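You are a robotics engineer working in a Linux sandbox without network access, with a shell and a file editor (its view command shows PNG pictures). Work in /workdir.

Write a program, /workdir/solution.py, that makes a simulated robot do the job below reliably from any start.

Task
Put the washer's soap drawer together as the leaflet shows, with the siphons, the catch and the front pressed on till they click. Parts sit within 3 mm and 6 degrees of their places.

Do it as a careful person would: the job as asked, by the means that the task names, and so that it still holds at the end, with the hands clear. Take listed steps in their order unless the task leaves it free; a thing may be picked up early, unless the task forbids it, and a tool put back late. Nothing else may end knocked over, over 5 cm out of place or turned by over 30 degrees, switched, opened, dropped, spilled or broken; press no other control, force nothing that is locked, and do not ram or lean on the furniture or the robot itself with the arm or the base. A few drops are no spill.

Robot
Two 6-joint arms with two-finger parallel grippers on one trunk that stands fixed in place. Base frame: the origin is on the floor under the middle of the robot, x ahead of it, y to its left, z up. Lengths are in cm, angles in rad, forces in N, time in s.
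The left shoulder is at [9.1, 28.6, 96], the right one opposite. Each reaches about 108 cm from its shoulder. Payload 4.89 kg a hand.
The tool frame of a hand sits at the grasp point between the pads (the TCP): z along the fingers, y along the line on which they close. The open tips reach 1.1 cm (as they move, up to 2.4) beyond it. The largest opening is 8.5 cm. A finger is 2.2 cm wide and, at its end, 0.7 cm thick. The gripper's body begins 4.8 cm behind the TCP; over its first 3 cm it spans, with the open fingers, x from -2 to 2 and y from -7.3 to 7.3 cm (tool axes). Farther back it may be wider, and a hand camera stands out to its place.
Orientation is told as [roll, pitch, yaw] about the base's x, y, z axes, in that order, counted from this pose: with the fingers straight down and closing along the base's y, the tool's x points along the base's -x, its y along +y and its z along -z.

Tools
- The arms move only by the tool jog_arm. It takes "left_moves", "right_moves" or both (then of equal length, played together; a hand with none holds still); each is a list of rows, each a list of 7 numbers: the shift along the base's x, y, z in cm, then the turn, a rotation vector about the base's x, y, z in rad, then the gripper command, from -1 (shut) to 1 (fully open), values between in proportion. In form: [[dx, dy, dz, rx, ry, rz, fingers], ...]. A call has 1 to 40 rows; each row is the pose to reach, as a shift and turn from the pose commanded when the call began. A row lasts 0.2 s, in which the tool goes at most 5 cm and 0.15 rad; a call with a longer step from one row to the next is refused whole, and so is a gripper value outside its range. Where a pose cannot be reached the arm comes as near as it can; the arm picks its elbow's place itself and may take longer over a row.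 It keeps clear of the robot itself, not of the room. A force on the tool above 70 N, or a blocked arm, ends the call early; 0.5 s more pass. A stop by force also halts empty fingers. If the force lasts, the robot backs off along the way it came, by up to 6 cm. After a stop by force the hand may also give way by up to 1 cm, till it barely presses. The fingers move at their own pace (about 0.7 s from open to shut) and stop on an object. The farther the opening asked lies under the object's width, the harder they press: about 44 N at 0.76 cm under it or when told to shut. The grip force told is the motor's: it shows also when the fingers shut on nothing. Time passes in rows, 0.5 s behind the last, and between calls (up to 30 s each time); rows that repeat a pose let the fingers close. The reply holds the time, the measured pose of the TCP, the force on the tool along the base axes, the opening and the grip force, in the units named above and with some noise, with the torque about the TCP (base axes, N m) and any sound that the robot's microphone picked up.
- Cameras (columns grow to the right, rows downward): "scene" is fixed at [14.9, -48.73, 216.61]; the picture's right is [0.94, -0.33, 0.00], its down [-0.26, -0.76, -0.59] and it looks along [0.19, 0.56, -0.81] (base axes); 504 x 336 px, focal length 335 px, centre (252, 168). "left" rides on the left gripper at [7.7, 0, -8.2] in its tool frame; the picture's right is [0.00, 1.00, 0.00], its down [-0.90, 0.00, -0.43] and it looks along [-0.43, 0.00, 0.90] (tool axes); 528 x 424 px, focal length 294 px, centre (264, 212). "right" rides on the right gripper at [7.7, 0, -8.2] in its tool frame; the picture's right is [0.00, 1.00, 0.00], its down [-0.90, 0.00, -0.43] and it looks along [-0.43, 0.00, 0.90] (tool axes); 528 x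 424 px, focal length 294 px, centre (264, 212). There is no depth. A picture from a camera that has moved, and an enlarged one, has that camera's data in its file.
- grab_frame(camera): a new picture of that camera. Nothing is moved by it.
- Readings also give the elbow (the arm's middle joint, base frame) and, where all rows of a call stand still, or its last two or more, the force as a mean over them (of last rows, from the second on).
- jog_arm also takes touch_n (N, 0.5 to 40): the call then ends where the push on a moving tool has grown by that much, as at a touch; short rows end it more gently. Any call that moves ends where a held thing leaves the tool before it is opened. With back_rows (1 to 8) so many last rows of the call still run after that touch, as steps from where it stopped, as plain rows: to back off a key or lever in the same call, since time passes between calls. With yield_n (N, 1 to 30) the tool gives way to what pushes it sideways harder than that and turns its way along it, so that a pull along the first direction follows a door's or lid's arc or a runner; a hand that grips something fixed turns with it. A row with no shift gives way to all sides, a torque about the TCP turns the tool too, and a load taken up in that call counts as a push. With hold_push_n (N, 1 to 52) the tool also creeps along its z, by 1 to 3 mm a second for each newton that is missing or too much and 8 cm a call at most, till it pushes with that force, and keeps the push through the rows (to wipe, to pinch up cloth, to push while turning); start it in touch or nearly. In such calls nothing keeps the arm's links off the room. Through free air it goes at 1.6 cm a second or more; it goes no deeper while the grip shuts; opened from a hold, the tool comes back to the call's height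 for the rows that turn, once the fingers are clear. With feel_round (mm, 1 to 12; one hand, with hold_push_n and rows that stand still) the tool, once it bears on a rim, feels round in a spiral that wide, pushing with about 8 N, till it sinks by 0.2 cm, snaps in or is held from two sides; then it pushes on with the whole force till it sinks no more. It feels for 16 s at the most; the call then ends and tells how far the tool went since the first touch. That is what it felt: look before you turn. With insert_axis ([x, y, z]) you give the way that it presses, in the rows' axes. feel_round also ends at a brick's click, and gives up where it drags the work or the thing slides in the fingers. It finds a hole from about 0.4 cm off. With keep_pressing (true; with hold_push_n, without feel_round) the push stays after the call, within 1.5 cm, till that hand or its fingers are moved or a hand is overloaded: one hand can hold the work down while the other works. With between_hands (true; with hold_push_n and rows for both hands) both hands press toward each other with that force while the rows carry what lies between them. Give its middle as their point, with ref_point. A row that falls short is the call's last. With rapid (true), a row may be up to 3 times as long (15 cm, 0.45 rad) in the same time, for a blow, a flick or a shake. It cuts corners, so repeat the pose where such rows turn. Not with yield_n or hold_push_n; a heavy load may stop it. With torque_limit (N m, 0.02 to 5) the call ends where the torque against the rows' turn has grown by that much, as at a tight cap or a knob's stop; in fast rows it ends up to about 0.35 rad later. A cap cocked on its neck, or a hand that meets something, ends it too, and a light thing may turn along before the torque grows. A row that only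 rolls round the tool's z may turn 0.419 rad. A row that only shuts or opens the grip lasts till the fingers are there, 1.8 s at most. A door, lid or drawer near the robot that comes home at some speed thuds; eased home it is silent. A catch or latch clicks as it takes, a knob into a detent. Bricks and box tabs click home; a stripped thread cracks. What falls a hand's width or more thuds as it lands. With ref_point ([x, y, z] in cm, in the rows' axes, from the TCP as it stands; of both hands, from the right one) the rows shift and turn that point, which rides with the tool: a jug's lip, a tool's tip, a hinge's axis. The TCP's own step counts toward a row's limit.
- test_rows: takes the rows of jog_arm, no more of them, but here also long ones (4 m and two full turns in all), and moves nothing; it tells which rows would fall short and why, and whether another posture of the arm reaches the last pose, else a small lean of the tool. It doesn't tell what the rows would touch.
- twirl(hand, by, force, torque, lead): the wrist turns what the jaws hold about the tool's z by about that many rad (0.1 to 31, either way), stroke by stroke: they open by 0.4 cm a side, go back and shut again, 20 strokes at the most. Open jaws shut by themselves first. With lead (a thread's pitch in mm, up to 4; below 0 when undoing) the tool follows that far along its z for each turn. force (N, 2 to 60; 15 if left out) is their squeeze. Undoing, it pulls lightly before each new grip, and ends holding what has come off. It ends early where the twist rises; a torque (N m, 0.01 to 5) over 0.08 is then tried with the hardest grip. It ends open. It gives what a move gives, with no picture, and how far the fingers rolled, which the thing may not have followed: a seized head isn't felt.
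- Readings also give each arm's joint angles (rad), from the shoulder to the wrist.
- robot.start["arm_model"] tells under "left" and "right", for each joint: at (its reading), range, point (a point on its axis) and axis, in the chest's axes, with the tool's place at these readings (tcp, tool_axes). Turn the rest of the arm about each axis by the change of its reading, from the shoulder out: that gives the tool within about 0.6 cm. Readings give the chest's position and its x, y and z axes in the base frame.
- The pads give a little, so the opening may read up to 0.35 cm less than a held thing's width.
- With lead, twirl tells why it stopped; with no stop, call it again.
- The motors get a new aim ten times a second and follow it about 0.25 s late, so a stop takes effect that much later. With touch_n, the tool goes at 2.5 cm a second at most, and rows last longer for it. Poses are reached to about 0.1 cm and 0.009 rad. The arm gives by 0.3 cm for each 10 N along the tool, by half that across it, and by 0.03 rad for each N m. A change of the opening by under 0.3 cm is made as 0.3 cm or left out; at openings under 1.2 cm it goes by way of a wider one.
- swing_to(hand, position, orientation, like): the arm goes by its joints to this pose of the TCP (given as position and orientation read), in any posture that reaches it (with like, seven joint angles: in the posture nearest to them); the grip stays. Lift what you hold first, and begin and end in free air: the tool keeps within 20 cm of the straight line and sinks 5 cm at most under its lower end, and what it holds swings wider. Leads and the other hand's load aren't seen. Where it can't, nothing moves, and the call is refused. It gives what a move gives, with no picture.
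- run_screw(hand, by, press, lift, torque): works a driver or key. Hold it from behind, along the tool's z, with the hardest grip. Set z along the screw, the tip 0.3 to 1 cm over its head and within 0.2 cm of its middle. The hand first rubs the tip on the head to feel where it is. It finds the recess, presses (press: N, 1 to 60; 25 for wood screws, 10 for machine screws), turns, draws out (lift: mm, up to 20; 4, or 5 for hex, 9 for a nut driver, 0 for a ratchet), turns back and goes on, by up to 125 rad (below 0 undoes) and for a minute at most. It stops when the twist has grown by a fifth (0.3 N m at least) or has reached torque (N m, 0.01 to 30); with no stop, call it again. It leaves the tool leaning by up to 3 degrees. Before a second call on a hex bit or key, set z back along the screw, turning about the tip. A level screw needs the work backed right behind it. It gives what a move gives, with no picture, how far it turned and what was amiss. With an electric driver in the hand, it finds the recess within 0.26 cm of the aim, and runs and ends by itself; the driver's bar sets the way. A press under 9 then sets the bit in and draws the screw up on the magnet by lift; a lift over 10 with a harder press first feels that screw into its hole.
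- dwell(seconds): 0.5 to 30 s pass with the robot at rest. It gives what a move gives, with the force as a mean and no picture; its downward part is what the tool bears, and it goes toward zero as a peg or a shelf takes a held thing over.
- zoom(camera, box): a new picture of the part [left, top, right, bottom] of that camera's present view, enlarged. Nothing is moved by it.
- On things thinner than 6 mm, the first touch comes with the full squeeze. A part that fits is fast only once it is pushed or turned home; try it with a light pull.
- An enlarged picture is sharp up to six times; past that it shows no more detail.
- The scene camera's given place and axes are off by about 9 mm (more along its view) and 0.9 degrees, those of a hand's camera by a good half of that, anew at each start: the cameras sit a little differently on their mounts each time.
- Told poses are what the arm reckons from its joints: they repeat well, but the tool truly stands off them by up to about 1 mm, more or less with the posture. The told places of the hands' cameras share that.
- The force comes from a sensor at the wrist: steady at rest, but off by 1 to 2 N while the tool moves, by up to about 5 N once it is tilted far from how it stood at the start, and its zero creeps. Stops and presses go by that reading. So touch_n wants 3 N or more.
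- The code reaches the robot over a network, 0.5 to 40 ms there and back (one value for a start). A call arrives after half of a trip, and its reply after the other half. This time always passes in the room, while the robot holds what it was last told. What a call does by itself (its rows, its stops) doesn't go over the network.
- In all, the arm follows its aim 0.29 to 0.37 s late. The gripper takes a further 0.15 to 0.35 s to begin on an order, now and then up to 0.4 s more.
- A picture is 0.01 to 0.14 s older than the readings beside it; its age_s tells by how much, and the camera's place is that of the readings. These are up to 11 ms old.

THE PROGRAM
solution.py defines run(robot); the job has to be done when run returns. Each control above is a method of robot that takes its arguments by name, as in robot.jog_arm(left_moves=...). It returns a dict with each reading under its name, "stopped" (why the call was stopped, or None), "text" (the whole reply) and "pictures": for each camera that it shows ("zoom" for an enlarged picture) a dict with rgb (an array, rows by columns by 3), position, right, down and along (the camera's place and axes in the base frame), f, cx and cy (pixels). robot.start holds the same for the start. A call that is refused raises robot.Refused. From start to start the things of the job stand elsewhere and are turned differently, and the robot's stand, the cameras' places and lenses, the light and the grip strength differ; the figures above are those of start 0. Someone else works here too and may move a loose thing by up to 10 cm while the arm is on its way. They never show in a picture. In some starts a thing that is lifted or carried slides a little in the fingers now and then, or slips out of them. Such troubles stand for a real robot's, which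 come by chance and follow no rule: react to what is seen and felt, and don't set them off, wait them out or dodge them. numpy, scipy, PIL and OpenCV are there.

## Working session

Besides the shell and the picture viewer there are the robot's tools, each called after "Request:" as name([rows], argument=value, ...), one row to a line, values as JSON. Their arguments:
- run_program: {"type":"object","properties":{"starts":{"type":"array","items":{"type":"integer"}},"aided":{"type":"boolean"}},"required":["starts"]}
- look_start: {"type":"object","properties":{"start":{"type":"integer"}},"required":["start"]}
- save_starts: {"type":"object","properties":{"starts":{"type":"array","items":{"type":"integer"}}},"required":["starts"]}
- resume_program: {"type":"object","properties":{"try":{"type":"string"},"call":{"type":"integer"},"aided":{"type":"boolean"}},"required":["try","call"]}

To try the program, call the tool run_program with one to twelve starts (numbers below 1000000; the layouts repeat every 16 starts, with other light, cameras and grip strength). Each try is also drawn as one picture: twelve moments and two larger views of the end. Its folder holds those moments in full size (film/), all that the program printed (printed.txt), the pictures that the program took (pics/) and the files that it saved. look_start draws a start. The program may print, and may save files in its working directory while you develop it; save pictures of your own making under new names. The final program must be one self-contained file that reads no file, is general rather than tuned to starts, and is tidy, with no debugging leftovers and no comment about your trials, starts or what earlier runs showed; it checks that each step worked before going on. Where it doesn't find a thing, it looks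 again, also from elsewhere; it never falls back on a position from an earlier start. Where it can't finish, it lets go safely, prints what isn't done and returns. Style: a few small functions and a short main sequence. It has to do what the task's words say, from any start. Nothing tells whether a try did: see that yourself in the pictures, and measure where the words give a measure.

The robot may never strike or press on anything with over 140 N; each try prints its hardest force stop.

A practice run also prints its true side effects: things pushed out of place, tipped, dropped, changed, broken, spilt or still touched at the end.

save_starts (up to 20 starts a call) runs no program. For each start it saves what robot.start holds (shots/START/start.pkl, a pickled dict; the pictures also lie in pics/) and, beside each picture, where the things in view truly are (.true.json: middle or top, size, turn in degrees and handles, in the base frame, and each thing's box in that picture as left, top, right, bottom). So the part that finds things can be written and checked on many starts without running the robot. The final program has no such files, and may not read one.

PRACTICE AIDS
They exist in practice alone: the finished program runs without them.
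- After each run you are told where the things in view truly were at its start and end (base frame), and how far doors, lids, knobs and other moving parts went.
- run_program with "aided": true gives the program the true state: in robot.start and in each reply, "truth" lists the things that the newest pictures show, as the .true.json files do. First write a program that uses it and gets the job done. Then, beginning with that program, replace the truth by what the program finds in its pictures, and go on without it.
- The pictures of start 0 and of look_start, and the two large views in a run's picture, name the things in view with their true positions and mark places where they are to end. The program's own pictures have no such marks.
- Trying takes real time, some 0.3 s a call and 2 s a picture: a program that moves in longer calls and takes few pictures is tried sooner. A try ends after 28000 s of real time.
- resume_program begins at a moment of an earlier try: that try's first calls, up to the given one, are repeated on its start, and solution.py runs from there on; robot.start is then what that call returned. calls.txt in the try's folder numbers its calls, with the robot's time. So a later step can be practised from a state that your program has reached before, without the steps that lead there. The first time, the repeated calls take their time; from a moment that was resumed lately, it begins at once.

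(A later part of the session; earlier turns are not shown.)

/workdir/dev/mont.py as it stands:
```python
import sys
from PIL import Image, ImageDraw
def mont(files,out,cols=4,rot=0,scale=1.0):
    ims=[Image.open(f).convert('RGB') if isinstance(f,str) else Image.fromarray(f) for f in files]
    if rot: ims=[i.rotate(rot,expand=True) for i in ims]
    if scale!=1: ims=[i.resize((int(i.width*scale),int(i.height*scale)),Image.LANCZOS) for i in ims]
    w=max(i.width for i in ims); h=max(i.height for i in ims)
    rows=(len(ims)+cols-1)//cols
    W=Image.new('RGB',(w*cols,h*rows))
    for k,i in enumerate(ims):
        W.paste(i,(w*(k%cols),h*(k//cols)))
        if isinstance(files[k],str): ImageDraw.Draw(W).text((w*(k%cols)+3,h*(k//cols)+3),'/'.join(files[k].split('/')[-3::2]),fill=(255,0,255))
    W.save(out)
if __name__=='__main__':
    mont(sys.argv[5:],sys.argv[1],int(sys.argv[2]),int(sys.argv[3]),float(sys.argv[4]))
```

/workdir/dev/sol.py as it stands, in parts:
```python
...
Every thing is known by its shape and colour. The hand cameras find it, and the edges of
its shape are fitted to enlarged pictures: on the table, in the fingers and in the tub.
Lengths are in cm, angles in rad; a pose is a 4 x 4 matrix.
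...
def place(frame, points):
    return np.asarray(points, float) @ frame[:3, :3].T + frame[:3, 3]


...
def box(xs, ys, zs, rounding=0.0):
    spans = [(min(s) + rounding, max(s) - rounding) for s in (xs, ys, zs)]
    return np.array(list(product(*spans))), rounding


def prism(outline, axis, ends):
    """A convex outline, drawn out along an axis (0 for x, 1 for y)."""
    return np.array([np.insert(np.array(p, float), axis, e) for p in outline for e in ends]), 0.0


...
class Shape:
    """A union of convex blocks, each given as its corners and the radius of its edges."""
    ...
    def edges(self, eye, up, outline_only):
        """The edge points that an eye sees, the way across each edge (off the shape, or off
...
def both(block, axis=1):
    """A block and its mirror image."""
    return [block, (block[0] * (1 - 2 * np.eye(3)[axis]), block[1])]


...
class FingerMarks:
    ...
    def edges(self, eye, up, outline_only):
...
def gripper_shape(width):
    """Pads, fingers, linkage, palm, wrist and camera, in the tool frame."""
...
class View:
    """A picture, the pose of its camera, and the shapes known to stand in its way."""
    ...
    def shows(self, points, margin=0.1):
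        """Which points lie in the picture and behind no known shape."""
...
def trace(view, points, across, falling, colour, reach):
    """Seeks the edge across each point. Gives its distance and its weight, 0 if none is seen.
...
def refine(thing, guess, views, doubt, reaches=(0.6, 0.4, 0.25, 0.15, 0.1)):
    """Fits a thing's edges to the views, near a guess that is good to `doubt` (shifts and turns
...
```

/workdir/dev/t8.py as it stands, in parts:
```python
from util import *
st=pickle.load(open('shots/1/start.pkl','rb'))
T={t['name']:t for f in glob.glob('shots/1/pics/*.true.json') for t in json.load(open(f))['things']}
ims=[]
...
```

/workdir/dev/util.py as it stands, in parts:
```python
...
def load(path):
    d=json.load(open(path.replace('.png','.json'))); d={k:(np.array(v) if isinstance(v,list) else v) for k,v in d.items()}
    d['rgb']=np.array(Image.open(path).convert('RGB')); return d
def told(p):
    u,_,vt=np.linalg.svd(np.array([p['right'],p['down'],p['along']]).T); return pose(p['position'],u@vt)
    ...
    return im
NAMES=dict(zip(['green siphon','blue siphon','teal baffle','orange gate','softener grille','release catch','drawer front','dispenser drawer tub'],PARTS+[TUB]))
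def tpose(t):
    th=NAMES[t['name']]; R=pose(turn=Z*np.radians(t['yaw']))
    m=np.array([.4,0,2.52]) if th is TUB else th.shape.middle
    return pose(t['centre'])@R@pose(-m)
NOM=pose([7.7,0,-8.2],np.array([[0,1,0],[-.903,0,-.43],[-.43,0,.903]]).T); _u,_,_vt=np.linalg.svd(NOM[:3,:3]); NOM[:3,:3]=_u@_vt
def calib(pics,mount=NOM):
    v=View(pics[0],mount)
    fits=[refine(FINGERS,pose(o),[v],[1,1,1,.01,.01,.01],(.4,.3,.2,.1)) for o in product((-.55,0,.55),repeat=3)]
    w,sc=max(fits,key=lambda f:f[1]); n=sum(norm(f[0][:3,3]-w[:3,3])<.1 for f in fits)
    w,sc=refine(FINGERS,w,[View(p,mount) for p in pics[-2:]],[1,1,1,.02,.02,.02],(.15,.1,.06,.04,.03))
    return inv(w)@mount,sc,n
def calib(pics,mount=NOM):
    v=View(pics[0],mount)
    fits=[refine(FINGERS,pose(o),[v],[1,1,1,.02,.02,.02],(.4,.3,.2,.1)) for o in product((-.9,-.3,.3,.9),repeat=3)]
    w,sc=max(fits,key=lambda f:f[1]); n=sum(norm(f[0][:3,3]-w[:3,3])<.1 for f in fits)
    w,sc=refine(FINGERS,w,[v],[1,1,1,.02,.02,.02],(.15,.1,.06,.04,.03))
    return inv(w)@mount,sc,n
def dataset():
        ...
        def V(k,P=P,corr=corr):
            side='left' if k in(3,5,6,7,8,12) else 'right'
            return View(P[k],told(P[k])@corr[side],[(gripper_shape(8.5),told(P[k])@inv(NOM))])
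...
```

View /tmp/m.png

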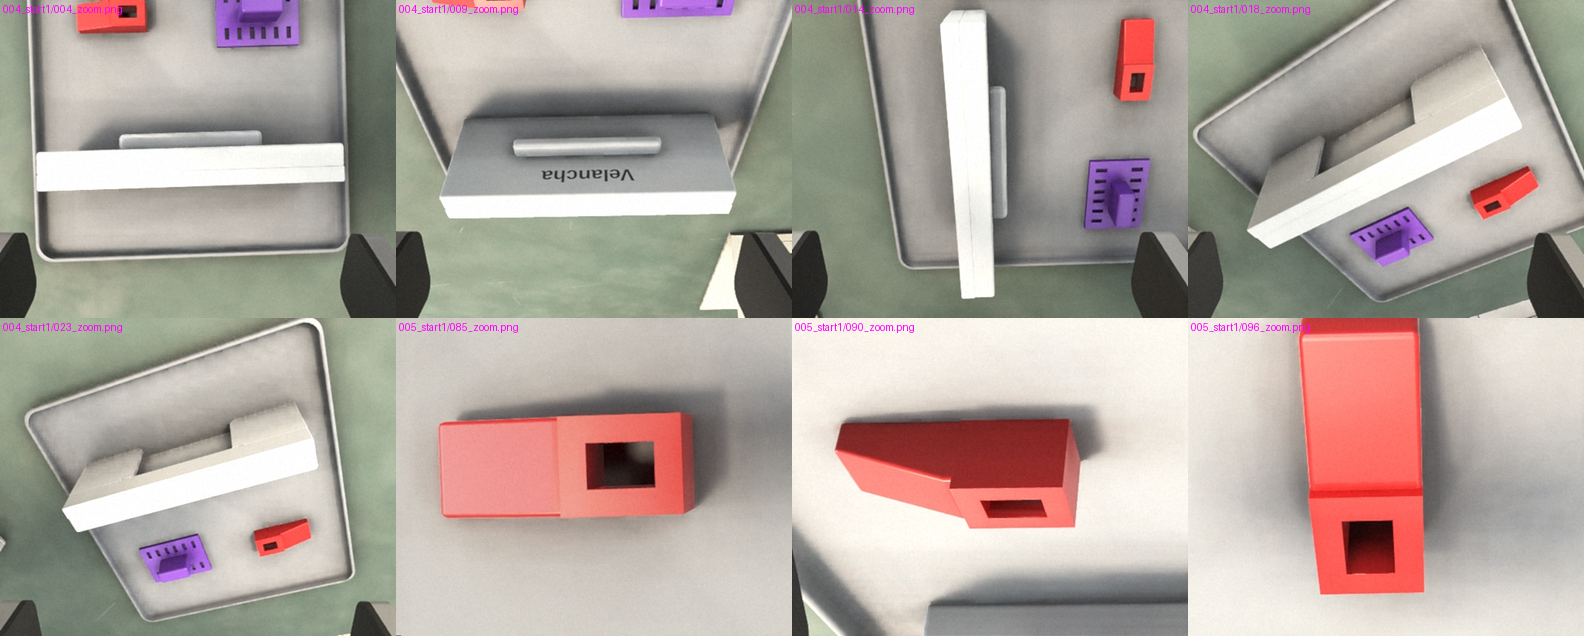

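```bash
cd /workdir; cat > dev/t9.py <<'E'
from util import *
from scipy.optimize import minimize
st=pickle.load(open('shots/1/start.pkl','rb'))
T1={t['name']:t for f in glob.glob('shots/1/pics/*.true.json') for t in json.load(open(f))['things']}
m,sc,n=calib([st['pictures']['right']]); corr=inv(NOM)@m
def V1(f): p=load(f'runs/{f}_zoom.png'); return View(p,told(p)@corr,[(gripper_shape(8.5),told(p)@inv(NOM))])
DS=list(dataset())
def cost(th,data):
    tot=[]
    for v,w0 in data:
        w,sc=refine(th,w0,[v],[1,1,1,.005,.005,.1],(.2,.1,.06))
        pts,ac,fa=th.shape.edges(place(inv(w),v.eye),w[2,:3],bool(th.colour)); ok=v.shows(place(w,pts))
        mi,we=trace(v,place(w,pts[ok]),ac[ok]@w[:3,:3].T,fa[ok],th.colour,.15)
        tot.append(np.average(np.minimum(abs(mi),.12),weights=we))
    return np.mean(tot)
def catch(p):
    h0,h1,r,xn,xb=p
    return Shape([box((xb,-0.13),(-0.95,0.95),(0,1.6)),(prism([(-0.2,r),(xn-r,r),(xn-r,h1-r),(-0.2,h0-r)],1,(-0.95+r,0.95-r))[0],r)])
def front(p):
    r,z0,z1,x,zs,rr=p
    return Shape([box((-.7,0.6),(-8.5,8.5),(0,6.8),rr),box((-1.55,-.6),(-8.5,8.5),(zs,6.8),rr),*both(box((-1.55,-.6),(3.55,8.5),(0,6.8),rr)),box((0,x),(-4.5,4.5),(z0,z1),r)],spacing=.2)
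for name,mk,p0,k,files in(('release catch',catch,[1.42,.65,.06,2.43,-2.43],10,['005_start1/pics/085','005_start1/pics/090','005_start1/pics/096']),('drawer front',front,[.3,2.55,3.75,1.57,4.95,.05],11,['004_start1/pics/%03d'%i for i in(4,9,14,18,23)])):
    th=NAMES[name]
    data=[(V1(f),tpose(T1[name])) for f in files]+[(V(k),tpose(T[name])) for d,T,V in DS[1:7]]
    data=[(v,refine(th,w,[v],[1,1,1,.005,.005,.1])[0]) for v,w in data]
    p=np.array(p0); best=cost(th._replace(shape=mk(p)),data); print(name,'start',round(best,4))
    for step in(.1,.05,.02):
        for i in range(len(p)):
            for s in(step,-step):
                while True:
                    q=p.copy(); q[i]+=s
                    try: c=cost(th._replace(shape=mk(q)),data) if q.min()>=0 or name[0]=='r' and q[2]>=0 else 9
                    except Exception: c=9
                    if c<best-1e-5: best,p=c,q
                    else: break
    print(p,round(best,4))
E
time python3 dev/t9.py
```

```text
release catch start 0.0058
[ 1.4   0.7   0.08  2.45 -2.43] 0.005
drawer front start 0.0217
[0.01 2.7  3.6  1.57 4.95 0.05] 0.0168
real	0m8.722s
user	0m8.732s
sys	0m0.130s
```

```bash
cd /workdir; grep -A9 "^drawer front" runs/010_start10/log.txt | head -0; tail -14 runs/010_start10/log.txt | sed -E 's/T \[[^]]*\]//; s/stopped in row ([0-9]+).{0,60}/ROW\1 /' | cut -c1-110 | head -10; python3 - <<'E'
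import pickle,numpy as np
L=pickle.load(open('runs/008_start4/log.pkl','rb'))
for i in (0,6,10,20+6,20+10):
    s,_,_,r=L[i]; print(s,r[s+'_position'],r[s+'_orientation'],r[s+'_joint angles'])
st=pickle.load(open('shots/4/start.pkl','rb')); m=st['arm_model']['left']; print(str(m)[:330]); print([k for k in st])
E
```

```text
r carry 201.3 [ 71.25 -10.72  95.65] F [-0.1, -0.1, -1.8]  w 2.16 44.6  [] {}
r hover 202.6 [ 71.29 -10.79  87.23] F [-0.5, 0.0, -0.4]  w 2.16 44.1  [] {}
r hover 203.4 [ 71.28 -10.78  87.24] F [-0.5, -0.3, -0.5]  w 2.16 43.7  [] {}
goal z 81.62598244845371
r insert 205.1 [ 71.28 -10.76  86.59] F [0.6, 1.0, -0.1]  w 2.16 43.3 ROW5 
r press8 206.7 [ 71.23 -10.75  86.59] F [-1.1, -0.2, 7.3]  w 2.16 44.0  [] {}
r press16 208.4 [ 71.27 -10.74  86.59] F [-2.3, -0.7, 12.2]  w 2.11 43.8  [] {}
r press24 210.1 [ 71.28 -10.71  86.59] F [-2.7, -1.2, 20.1]  w 2.11 43.6  [] {}
r press32 211.7 [ 71.29 -10.71  86.59] F [-5.4, -3.6, 32.8]  w 2.11 43.3  [] {}
r press40 213.4 [ 71.29 -10.71  86.58] F [-8.0, -3.9, 39.5]  w 2.11 43.7  [] {}
right [65.45, -8.45, 103.61] [-0.002, 0.0, 0.002] [0.318, 0.445, 0.0, 1.293, 1.738, 1.573, 0.316]
right [74.07, -13.62, 96.34] [0.0, 0.0, 1.569] [0.213, 0.62, 0.0, 1.211, 1.829, 1.571, -1.356]
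right [74.06, -3.24, 96.4] [0.002, 0.002, -1.572] [0.346, 0.737, 0.0, 1.012, 1.751, 1.569, 1.918]
left [74.11, -3.16, 96.36] [0.007, -0.004, -1.569] [0.421, 0.833, 0.0, 0.843, 1.682, 1.571, -1.148]
left [74.14, -13.63, 96.36] [0.002, -0.002, 1.565] [0.532, 1.121, 0.0, 0.295, 1.412, 1.571, 2.098]
{'at': [0.07121, 0.22445, 0.0, 1.45892, 1.68285, 1.5708, 0.07173], 'range': [[-2.96706, 2.96706], [-1.65806, 1.95477], [0.0, 0.0], [0.03491, 2.86234], [-1.15192, 4.76475], [-2.96706, 2.96706], [-3.05433, 3.05433]], 'point': [[6.0, 42.0, 0.0], [5.02, 28.23, 0.0], [5.02, 28.23, 0.0], [15.39, 40.63, 41.43], [54.24, 37.86, 37.03], [
['stopped', 'text', 'time', 'left_position', 'left_orientation', 'left_ft_force', 'left_torque', 'left_grip_width', 'left_grip_force', 'left_joint angles', 'left_elbow', 'right_position', 'right_orientation', 'right_ft_force', 'right_torque', 'right_grip_width', 'right_grip_force', 'right_joint angles', 'right_elbow', 'chest position', 'chest axes', 'pictures', 'arm_model']
```

```bash
cd /workdir; ls dev; cat dev/build.sh; cat dev/a_geom.py
```

```text
a_geom.py
b_things.py
base.py
build.sh
c_vision.py
cal005.pkl
fitdims.py
look.py
m1.py
m2.py
m3.py
m4.py
m5.py
m6.py
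m7.py
meas.py
mont.py
quick.py
rect.py
sol.py
t1.py
t2.py
t3.py
t4.py
t5.py
t6.py
t7.py
t8.py
t9.py
tr.py
util.py
#!/bin/bash
# usage: build.sh [dev]  -> solution.py ; dev appends debug hooks
cd /workdir
cat dev/[a-h]_*.py > dev/sol.py
cp dev/sol.py solution.py
if [ -n "$1" ]; then cat dev/$1.py >> solution.py; fi
"""Puts a washer's soap drawer together as its leaflet shows.

Every thing is known by its shape and colour. The hand cameras find it, and the edges of
its shape are fitted to enlarged pictures: on the table, in the fingers and in the tub.
Lengths are in cm, angles in rad; a pose is a 4 x 4 matrix.
"""
from collections import namedtuple
from functools import lru_cache
from itertools import product

import cv2
import numpy as np
from numpy.linalg import inv, norm
from scipy.spatial import ConvexHull
from scipy.spatial.transform import Rotation

X, Y, Z = np.eye(3)


class Trouble(Exception):
    """A step did not work; the text says why."""


# ---------------------------------------------------------------- poses and shapes

def pose(position=(0, 0, 0), turn=(0, 0, 0)):
    """A pose from a position and a rotation vector or matrix."""
    result = np.eye(4)
    result[:3, 3] = position
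    result[:3, :3] = turn if np.ndim(turn) == 2 else Rotation.from_rotvec(turn).as_matrix()
    return result


def place(frame, points):
    return np.asarray(points, float) @ frame[:3, :3].T + frame[:3, 3]


def turn_of(frame):
    return Rotation.from_matrix(frame[:3, :3]).as_rotvec()


def yaw_of(frame):
    return np.arctan2(frame[1, 0], frame[0, 0])


def unit(vectors):
    return vectors / np.maximum(norm(vectors, axis=-1, keepdims=True), 1e-9)


def dot(a, b):
    return (a * b).sum(-1)


def gap(a, b):
    """Distance and angle between two poses."""
    return norm(a[:3, 3] - b[:3, 3]), norm(turn_of(inv(a) @ b))


def box(xs, ys, zs, rounding=0.0):
    spans = [(min(s) + rounding, max(s) - rounding) for s in (xs, ys, zs)]
    return np.array(list(product(*spans))), rounding


def prism(outline, axis, ends):
    """A convex outline, drawn out along an axis (0 for x, 1 for y)."""
    return np.array([np.insert(np.array(p, float), axis, e) for p in outline for e in ends]), 0.0


def lathe(profile, x=0.0, y=0.0):
    ring = np.exp(2j * np.pi * np.arange(32) / 32)
    return np.array([(x + r * p.real, y + r * p.imag, z) for r, z in profile for p in ring]), 0.0


class Shape:
    """A union of convex blocks, each given as its corners and the radius of its edges."""

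    def __init__(self, blocks, spacing=0.12):
        self.blocks = [c + r * np.sign(c - c.mean(0)) for c, r in blocks]
        self.corners = np.vstack(self.blocks)
        self.middle = (self.corners.min(0) + self.corners.max(0)) / 2
        self.radius = norm(self.corners - self.middle, axis=1).max()
        self.faces, samples = [], []
        for corners, rounding in blocks:
            hull = ConvexHull(corners)
            faces = hull.equations
            self.faces.append(np.unique(faces.round(5), axis=0) - [0, 0, 0, 0.7 * rounding])
            for (i, k), j in np.ndenumerate(hull.neighbors):
                if j > i and faces[i, :3] @ faces[j, :3] < 0.9999:
                    a, b = corners[np.delete(hull.simplices[i], k)]
                    count = max(1, int(norm(b - a) / spacing))
                    rest = np.r_[unit(b - a), faces[i, :3], faces[j, :3], rounding]
                    samples += [np.r_[a + (b - a) * (n + 0.5) / count, rest] for n in range(count)]
        self.samples = np.array(samples)

    def holds(self, points, margin=0.0):
        """Which points lie inside the shape, or within a margin of it."""
        return np.any([(points @ f[:, :3].T + f[:, 3] < margin).all(1) for f in self.faces], 0)

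    def hides(self, eye, points, beyond=1.0, margin=0.0):
        """Which lines of sight, drawn out to `beyond` times their length, meet the shape."""
        hidden = np.zeros(len(points), bool)
        for f in self.faces:
            slope = f[:, :3] @ (points - eye).T + 1e-12
            at = (margin - f[:, :3] @ eye - f[:, 3])[:, None] / slope
            enter = np.where(slope < 0, at, 0).max(0)
            hidden |= enter < np.where(slope > 0, at, beyond).min(0).clip(max=beyond)
        return hidden

    def edges(self, eye, up, outline_only):
        """The edge points that an eye sees, the way across each edge (off the shape, or off
        its upper face) and whether that way leaves a face that looks up."""
        point, along, one, other, rounding = np.split(self.samples, [3, 6, 9, 12], axis=1)
        swap = (one @ up < other @ up)[:, None]
        upper, lower = np.where(swap, other, one), np.where(swap, one, other)
        sees_upper, sees_lower = dot(upper, point - eye) < 0, dot(lower, point - eye) < 0
        contour = (sees_upper != sees_lower)[:, None]
        across = unit(np.cross(along, point - eye))
        across *= np.sign(dot(across, np.where(contour, upper, -upper) + lower))[:, None]
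        outward = np.where(contour, across, unit(upper + lower))
        point = point + outward * rounding
        keep = contour[:, 0].copy()
        if not outline_only:
            seam = self.holds(point + 0.1 * (upper - lower), 0.03)
            seam |= self.holds(point + 0.1 * (lower - upper), 0.03)
            keep |= sees_upper & sees_lower & (dot(upper, lower) < 0.8) & ~seam
        beyond = 4.0 if outline_only else 1.0
        keep[keep] = ~self.hides(eye, (point + 0.03 * outward)[keep], beyond)
        return point[keep], across[keep], (sees_upper & (upper @ up > 0.8))[keep]
```

```bash
cd /workdir; cat dev/b_things.py; cat dev/c_vision.py
```

```text
# ---------------------------------------------------------------- the things of the job

def both(block, axis=1):
    """A block and its mirror image."""
    return [block, (block[0] * (1 - 2 * np.eye(3)[axis]), block[1])]


def tub_shape():
    """Origin under the middle of the rim, x toward the end that takes the front."""
    blocks = [box((-12, 12), (-7.35, 7.35), (0, 0.4)),
              lathe([(0.6, 0.4), (0.6, 3.5), (0.46, 3.65)], -7, 4.8),
              lathe([(0.45, 0.4), (0.45, 3.5), (0.31, 3.65)], -2.5, 0),
              box((-11, -8.4), (-1.4, 1.4), (0.4, 3.7)),
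              box((-10.3, -9.1), (-0.4, 0.4), (3.7, 4.95)),
              box((12.39, 12.79), (-4.5, 4.5), (0, 3.96))]
    blocks += both(box((11.7, 12), (-7.35, 7.35), (0, RIM), 0.05), axis=0)
    for y in (2.4, 7.2):
        blocks += both(box((-12, 12), (y - 0.15, y + 0.15), (0, RIM), 0.05))
    return Shape(blocks, spacing=0.3)


def siphon_shape(tube):
    return Shape([lathe([(tube, 0.3), (tube, 5.2), (tube - 0.2, 5.4)]),
                  lathe([(tube + 0.4, 0), (tube + 0.4, 0.15), (tube, 0.4)])])


class FingerMarks:
    """The lines on the wide-open fingertips along which a lighter area meets the black."""
    middle = np.zeros(3)
    LINES = [((1.1, 4.41, -2.4), (1.1, 4.41, 0.3), -Y), ((1.1, 4.925, -2.4), (1.1, 4.925, 0.1), Y),
             ((-1.1, 4.26, -2.2), (-1.1, 4.26, 0.3), X), ((-0.4, 4.26, 1.12), (0.4, 4.26, 1.12), -Z),
             ((1.1, 4.5, -2.62), (1.1, 4.85, -2.62), -Z)]

    def edges(self, eye, up, outline_only):
        points, across = [], []
        for (a, b, darker), side in product(np.array(self.LINES), ([1, 1, 1], [1, -1, 1])):
            line = np.linspace(a, b, 12) * side
            normal = unit(np.cross((b - a) * side, line - eye))
            points += list(line)
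            across += list(normal * np.sign(normal @ (darker * side))[:, None])
        return np.array(points), np.array(across), np.ones(len(points), bool)


RIM = 4.9
PLATE = Shape([box((-0.15, 0.15), (-2.19, 2.19), (0, 4.4)),
               box((-0.6, 0.6), (-1.4, 1.4), (4.2, 5.8), 0.16)])
PLATE.samples = PLATE.samples[PLATE.samples[:, 2] > 1.4]   # a rack or slot hides its foot
GRILLE = Shape([box((-2.95, 2.95), (-2.19, 2.19), (0, 0.4)),
                box((-1.4, 1.4), (-0.6, 0.6), (0.2, 2.6), 0.16)])
CATCH = Shape([box((-2.43, -0.13), (-0.95, 0.95), (0, 1.6)),
               prism([(-0.2, 0), (2.43, 0), (2.43, 0.65), (-0.2, 1.42)], 1, (-0.95, 0.95))])
FRONT = Shape([box((-1.55, 0.6), (-8.5, 8.5), (0, 6.8), 0.05),
               box((0.3, 1.57), (-4.5, 4.5), (2.55, 3.75), 0.3)], spacing=0.2)

# colour: hue, its tolerance (degrees) and least saturation; None for a white thing.
# seat: the part's pose in the tub.
Thing = namedtuple("Thing", "name shape colour seat", defaults=[None])
FINGERS = Thing("fingers", FingerMarks(), None)
TUB = Thing("tub", tub_shape(), None)
PARTS = [
    Thing("green siphon", siphon_shape(0.95), (125, 22, 0.27), pose((-7, 4.8, 0.4))),
    Thing("blue siphon", siphon_shape(0.8), (222, 14, 0.3), pose((-2.5, 0, 0.4))),
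    Thing("teal baffle", PLATE, (177, 18, 0.35), pose((2, 4.8, 0.4))),
    Thing("orange gate", PLATE, (25, 13, 0.5), pose((-3, -4.8, 0.4))),
    Thing("grille", GRILLE, (264, 25, 0.12), pose((8.7, 0, 3.5))),
    Thing("catch", CATCH, (352, 23, 0.08), pose((-8.42, 0, 3.7))),
    Thing("front", FRONT, None, pose((13.55, 0, 0))),
]


def tip_depth(width):
    """How far the fingertips reach beyond the TCP at an opening."""
    return np.sqrt(5.75 ** 2 - (width / 2 - 0.55) ** 2) - 3.3


@lru_cache(maxsize=None)
def gripper_shape(width):
    """Pads, fingers, linkage, palm, wrist and camera, in the tool frame."""
    y, z = width / 2, tip_depth(width)
    finger = [(y + 0.7, z - 0.5), (y + 1.2, z - 1.1), (y + 1.6, z - 3.8), (y + 0.1, z - 3.8)]
    links = [(y + 0.1, z - 3.9), (y + 1.8, z - 3.6), (y + 3.1, z - 5.3), (6.5, -9), (0.6, -8)]
    return Shape(both(box((-1.1, 1.1), (y, y + 0.75), (z - 3.75, z)))
                 + both(prism(finger, 0, (-0.9, 0.9))) + both(prism(links, 0, (-1.9, 1.9)))
                 + [box((-3.8, 3.8), (-4.3, 4.3), (-18, -7.6)), box((-6, 6), (-6, 6), (-30, -18))],
                 spacing=0.5)


# ---------------------------------------------------------------- seeing

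CELL = 0.3


class View:
    """A picture, the pose of its camera, and the shapes known to stand in its way."""

    def __init__(self, picture, camera, blockers=()):
        self.rgb = cv2.GaussianBlur(picture["rgb"].astype(np.float32), (0, 0), 0.6)
        self.hsv = cv2.cvtColor(self.rgb, cv2.COLOR_RGB2HSV)
        self.camera, self.eye, self.blockers = camera, camera[:3, 3], list(blockers)
        self.f, self.centre = picture["f"], np.array([picture["cx"], picture["cy"]]) - 0.5
        self.size = np.array(self.rgb.shape[1::-1])

    def pixels(self, points):
        seen = place(inv(self.camera), points)
        return self.f * seen[..., :2] / np.maximum(seen[..., 2:], 0.1) + self.centre

    def point_at(self, pixel, height):
        ray = np.insert((pixel - self.centre) / self.f, 2, 1, axis=-1) @ self.camera[:3, :3].T
        return self.eye + ray * (height - self.eye[2]) / np.minimum(ray[..., 2:], -1e-3)

    def read(self, image, points):
        """An image's values at a 2-D array of points; NaN outside the picture."""
        return cv2.remap(image, self.pixels(points).astype(np.float32), None, cv2.INTER_LINEAR,
                         borderValue=(np.nan,) * 4)

    def shows(self, points, margin=0.1):
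        """Which points lie in the picture and behind no known shape."""
        pixels = self.pixels(points)
        shown = ((pixels > 5) & (pixels < self.size - 5)).all(1)
        for shape, frame in self.blockers:
            back = inv(frame)
            shown[shown] = ~shape.hides(place(back, self.eye), place(back, points[shown]),
                                        margin=margin)
        return shown


def likeness(hsv, colour):
    """How well pixels match a part's colour, from 0 to 1."""
    hue, tolerance, saturation = colour
    off = abs((hsv[..., 0] - hue + 180) % 360 - 180)
    return (((tolerance - off) / 6 + 0.5).clip(0, 1) * (hsv[..., 2] > 20)
            * ((hsv[..., 1] - saturation) / 0.2).clip(0, 1))


def trace(view, points, across, falling, colour, reach):
    """Seeks the edge across each point. Gives its distance and its weight, 0 if none is seen.

    A coloured part's edge must lead out of its colour, a `falling` one into the darker."""
    step = np.maximum(norm(points - view.eye, axis=1) / view.f, reach / 12)
    count = int(np.clip(reach / step.mean(), 3, 12))
    ticks = np.arange(-count - 4, count + 5)
    rgb = view.read(view.rgb, points[:, None] + (step[:, None] * across)[:, None] * ticks[:, None])
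    change = rgb[:, 2:-4] - rgb[:, 4:-2]
    if colour:
        inside = likeness(cv2.cvtColor(np.nan_to_num(rgb), cv2.COLOR_RGB2HSV), colour)
        strength, gate = norm(change, axis=2), (1.5 * (inside[:, :-6] - inside[:, 6:])).clip(0, 1)
    else:
        strength, gate = np.where(falling[:, None], change.mean(2), abs(change.mean(2))), 1.0
    strength, gate = np.nan_to_num([strength.clip(0), gate * np.ones_like(strength)])
    before, here, after = strength[:, :-2], strength[:, 1:-1], strength[:, 2:]
    merit = np.sqrt(here) * gate[:, 1:-1] * (here >= before) * (here > after)
    best = np.arange(len(points)), (merit * np.exp(-(ticks[4:-4] / count) ** 2)).argmax(1)
    shift = (after - before)[best] / np.maximum(2 * (2 * here - before - after)[best], 1e-6)
    weight = ((merit[best] ** 2 - 3) / 12).clip(0, 1)
    return (ticks[4:-4][best[1]] + shift.clip(-1, 1)) * step, weight


def refine(thing, guess, views, doubt, reaches=(0.6, 0.4, 0.25, 0.15, 0.1)):
    """Fits a thing's edges to the views, near a guess that is good to `doubt` (shifts and turns
    about the thing's own axes). Gives the pose and the share of its edges that were seen."""
    middle, change, where = thing.shape.middle, np.zeros(6), guess
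    for reach in reaches:
        rows, misses, weights, slack = [], [], [], []
        for view in views:
            points, across, falling = thing.shape.edges(
                place(inv(where), view.eye), where[2, :3], bool(thing.colour))
            shown = view.shows(place(where, points))
            if shown.sum() < 12:
                continue
            points, across = points[shown], across[shown]
            miss, weight = trace(view, place(where, points), across @ where[:3, :3].T,
                                 falling[shown], thing.colour, reach)
            rows += list(np.c_[across, np.cross(points - middle, across)])
            misses, weights = np.r_[misses, miss], np.r_[weights, weight]
            slack = np.r_[slack, 0.02 + norm(place(where, points) - view.eye, axis=1) / view.f / 2]
        if not rows:
            return guess, 0.0
        rows, step, prior = np.array(rows), np.zeros(6), np.diag(1 / np.square(doubt))
        for scale in reach * np.array([1, 0.6, 0.4, 0.25, 0.15, 0.15]):
            trust = weights / (1 + ((misses - rows @ step) / scale) ** 2) ** 2
            trust *= 30 / len(rows) / (0.1 * reach) ** 2
            step = np.linalg.solve(rows.T * trust @ rows + prior,
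                                   rows.T * trust @ misses - prior @ change)
        change += step
        where = guess @ pose(middle + change[:3], change[3:]) @ pose(-middle)
    return where, np.mean((weights > 0.3) & (abs(misses - rows @ step) < slack))


def slope_maps(view, image, centre, half):
    """Lays an image flat round a centre. Tells for 16 directions where it darkens that way."""
    ticks = np.arange(-2 * half, 2 * half + 1) * CELL / 2
    flat = view.read(image, centre + np.stack(np.meshgrid(ticks, ticks, 0, indexing="ij"), -1)[:, :, 0])
    flat = cv2.GaussianBlur(flat, (0, 0), 0.8)
    along_x, along_y = np.nan_to_num(np.gradient(flat))
    maps = []
    for angle in np.arange(16) * np.pi / 8:
        fall = -along_x * np.cos(angle) - along_y * np.sin(angle)
        aside = abs(along_x * np.sin(angle) - along_y * np.cos(angle))
        near = cv2.dilate(((fall - 1.5 * aside) / 8).clip(0, 1).astype(np.float32), np.ones((3, 3)))
        maps.append(cv2.GaussianBlur(near, (0, 0), 1.2)[::2, ::2])
    return [maps[k] - (maps[k - 4] + maps[k - 12]) / 2 for k in range(16)]


def guesses(thing, view, ups, floor, count):
    """The poses in which a thing, lying on the floor with one of `ups` on top, matches best."""
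    shape = thing.shape
    image = 100 * likeness(view.hsv, thing.colour) if thing.colour else view.rgb.mean(2)
    image, found, levels = image.astype(np.float32), [], {}
    spot = view.point_at(view.size / 2, floor + 3)
    rim = int(1.6 * shape.radius / CELL)
    half = int(norm(spot - view.eye) * view.size[0] / view.f / 2 / CELL)
    for up, yaw in product(ups, np.arange(0, 2 * np.pi, 0.6 / shape.radius)):
        where = pose(turn=yaw * Z) @ pose(turn=Rotation.align_vectors(Z, up)[0].as_matrix())
        where[:3, 3] = spot - place(where, shape.middle)
        where[2, 3] += floor - place(where, shape.corners)[:, 2].min()
        points, across, falling = shape.edges(place(inv(where), view.eye), where[2, :3],
                                              bool(thing.colour))
        keep = np.flatnonzero(falling | bool(thing.colour))
        keep = keep[::len(keep) // 80 + 1]
        points, beside = place(where, points[keep]), place(where, (points + 0.1 * across)[keep])
        level = floor + round(2 * (np.median(points[:, 2]) - floor)) / 2
        if level not in levels:
            levels[level] = slope_maps(view, image, np.r_[spot[:2], level], half + rim)
        points, beside = [view.point_at(view.pixels(p), level) for p in (points, beside)]
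        ways = np.rint(np.arctan2(*(beside - points).T[1::-1]) * 8 / np.pi).astype(int)
        cells = (np.rint((points - spot)[:, :2] / CELL).astype(int) + rim).clip(0, 2 * rim)
        score = sum(levels[level][way][i:i + 2 * half + 1, j:j + 2 * half + 1]
                    for way, (i, j) in zip(ways, cells)) / len(ways)
        where[:2, 3] += (np.array(np.unravel_index(score.argmax(), score.shape)) - half) * CELL
        found.append((score.max(), where))
    best = []
    for _, where in sorted(found, key=lambda entry: -entry[0]):
        if len(best) < count and all(gap(where, b)[0] > 3 or gap(where, b)[1] > 0.4 for b in best):
            best.append(where)
    return best
```

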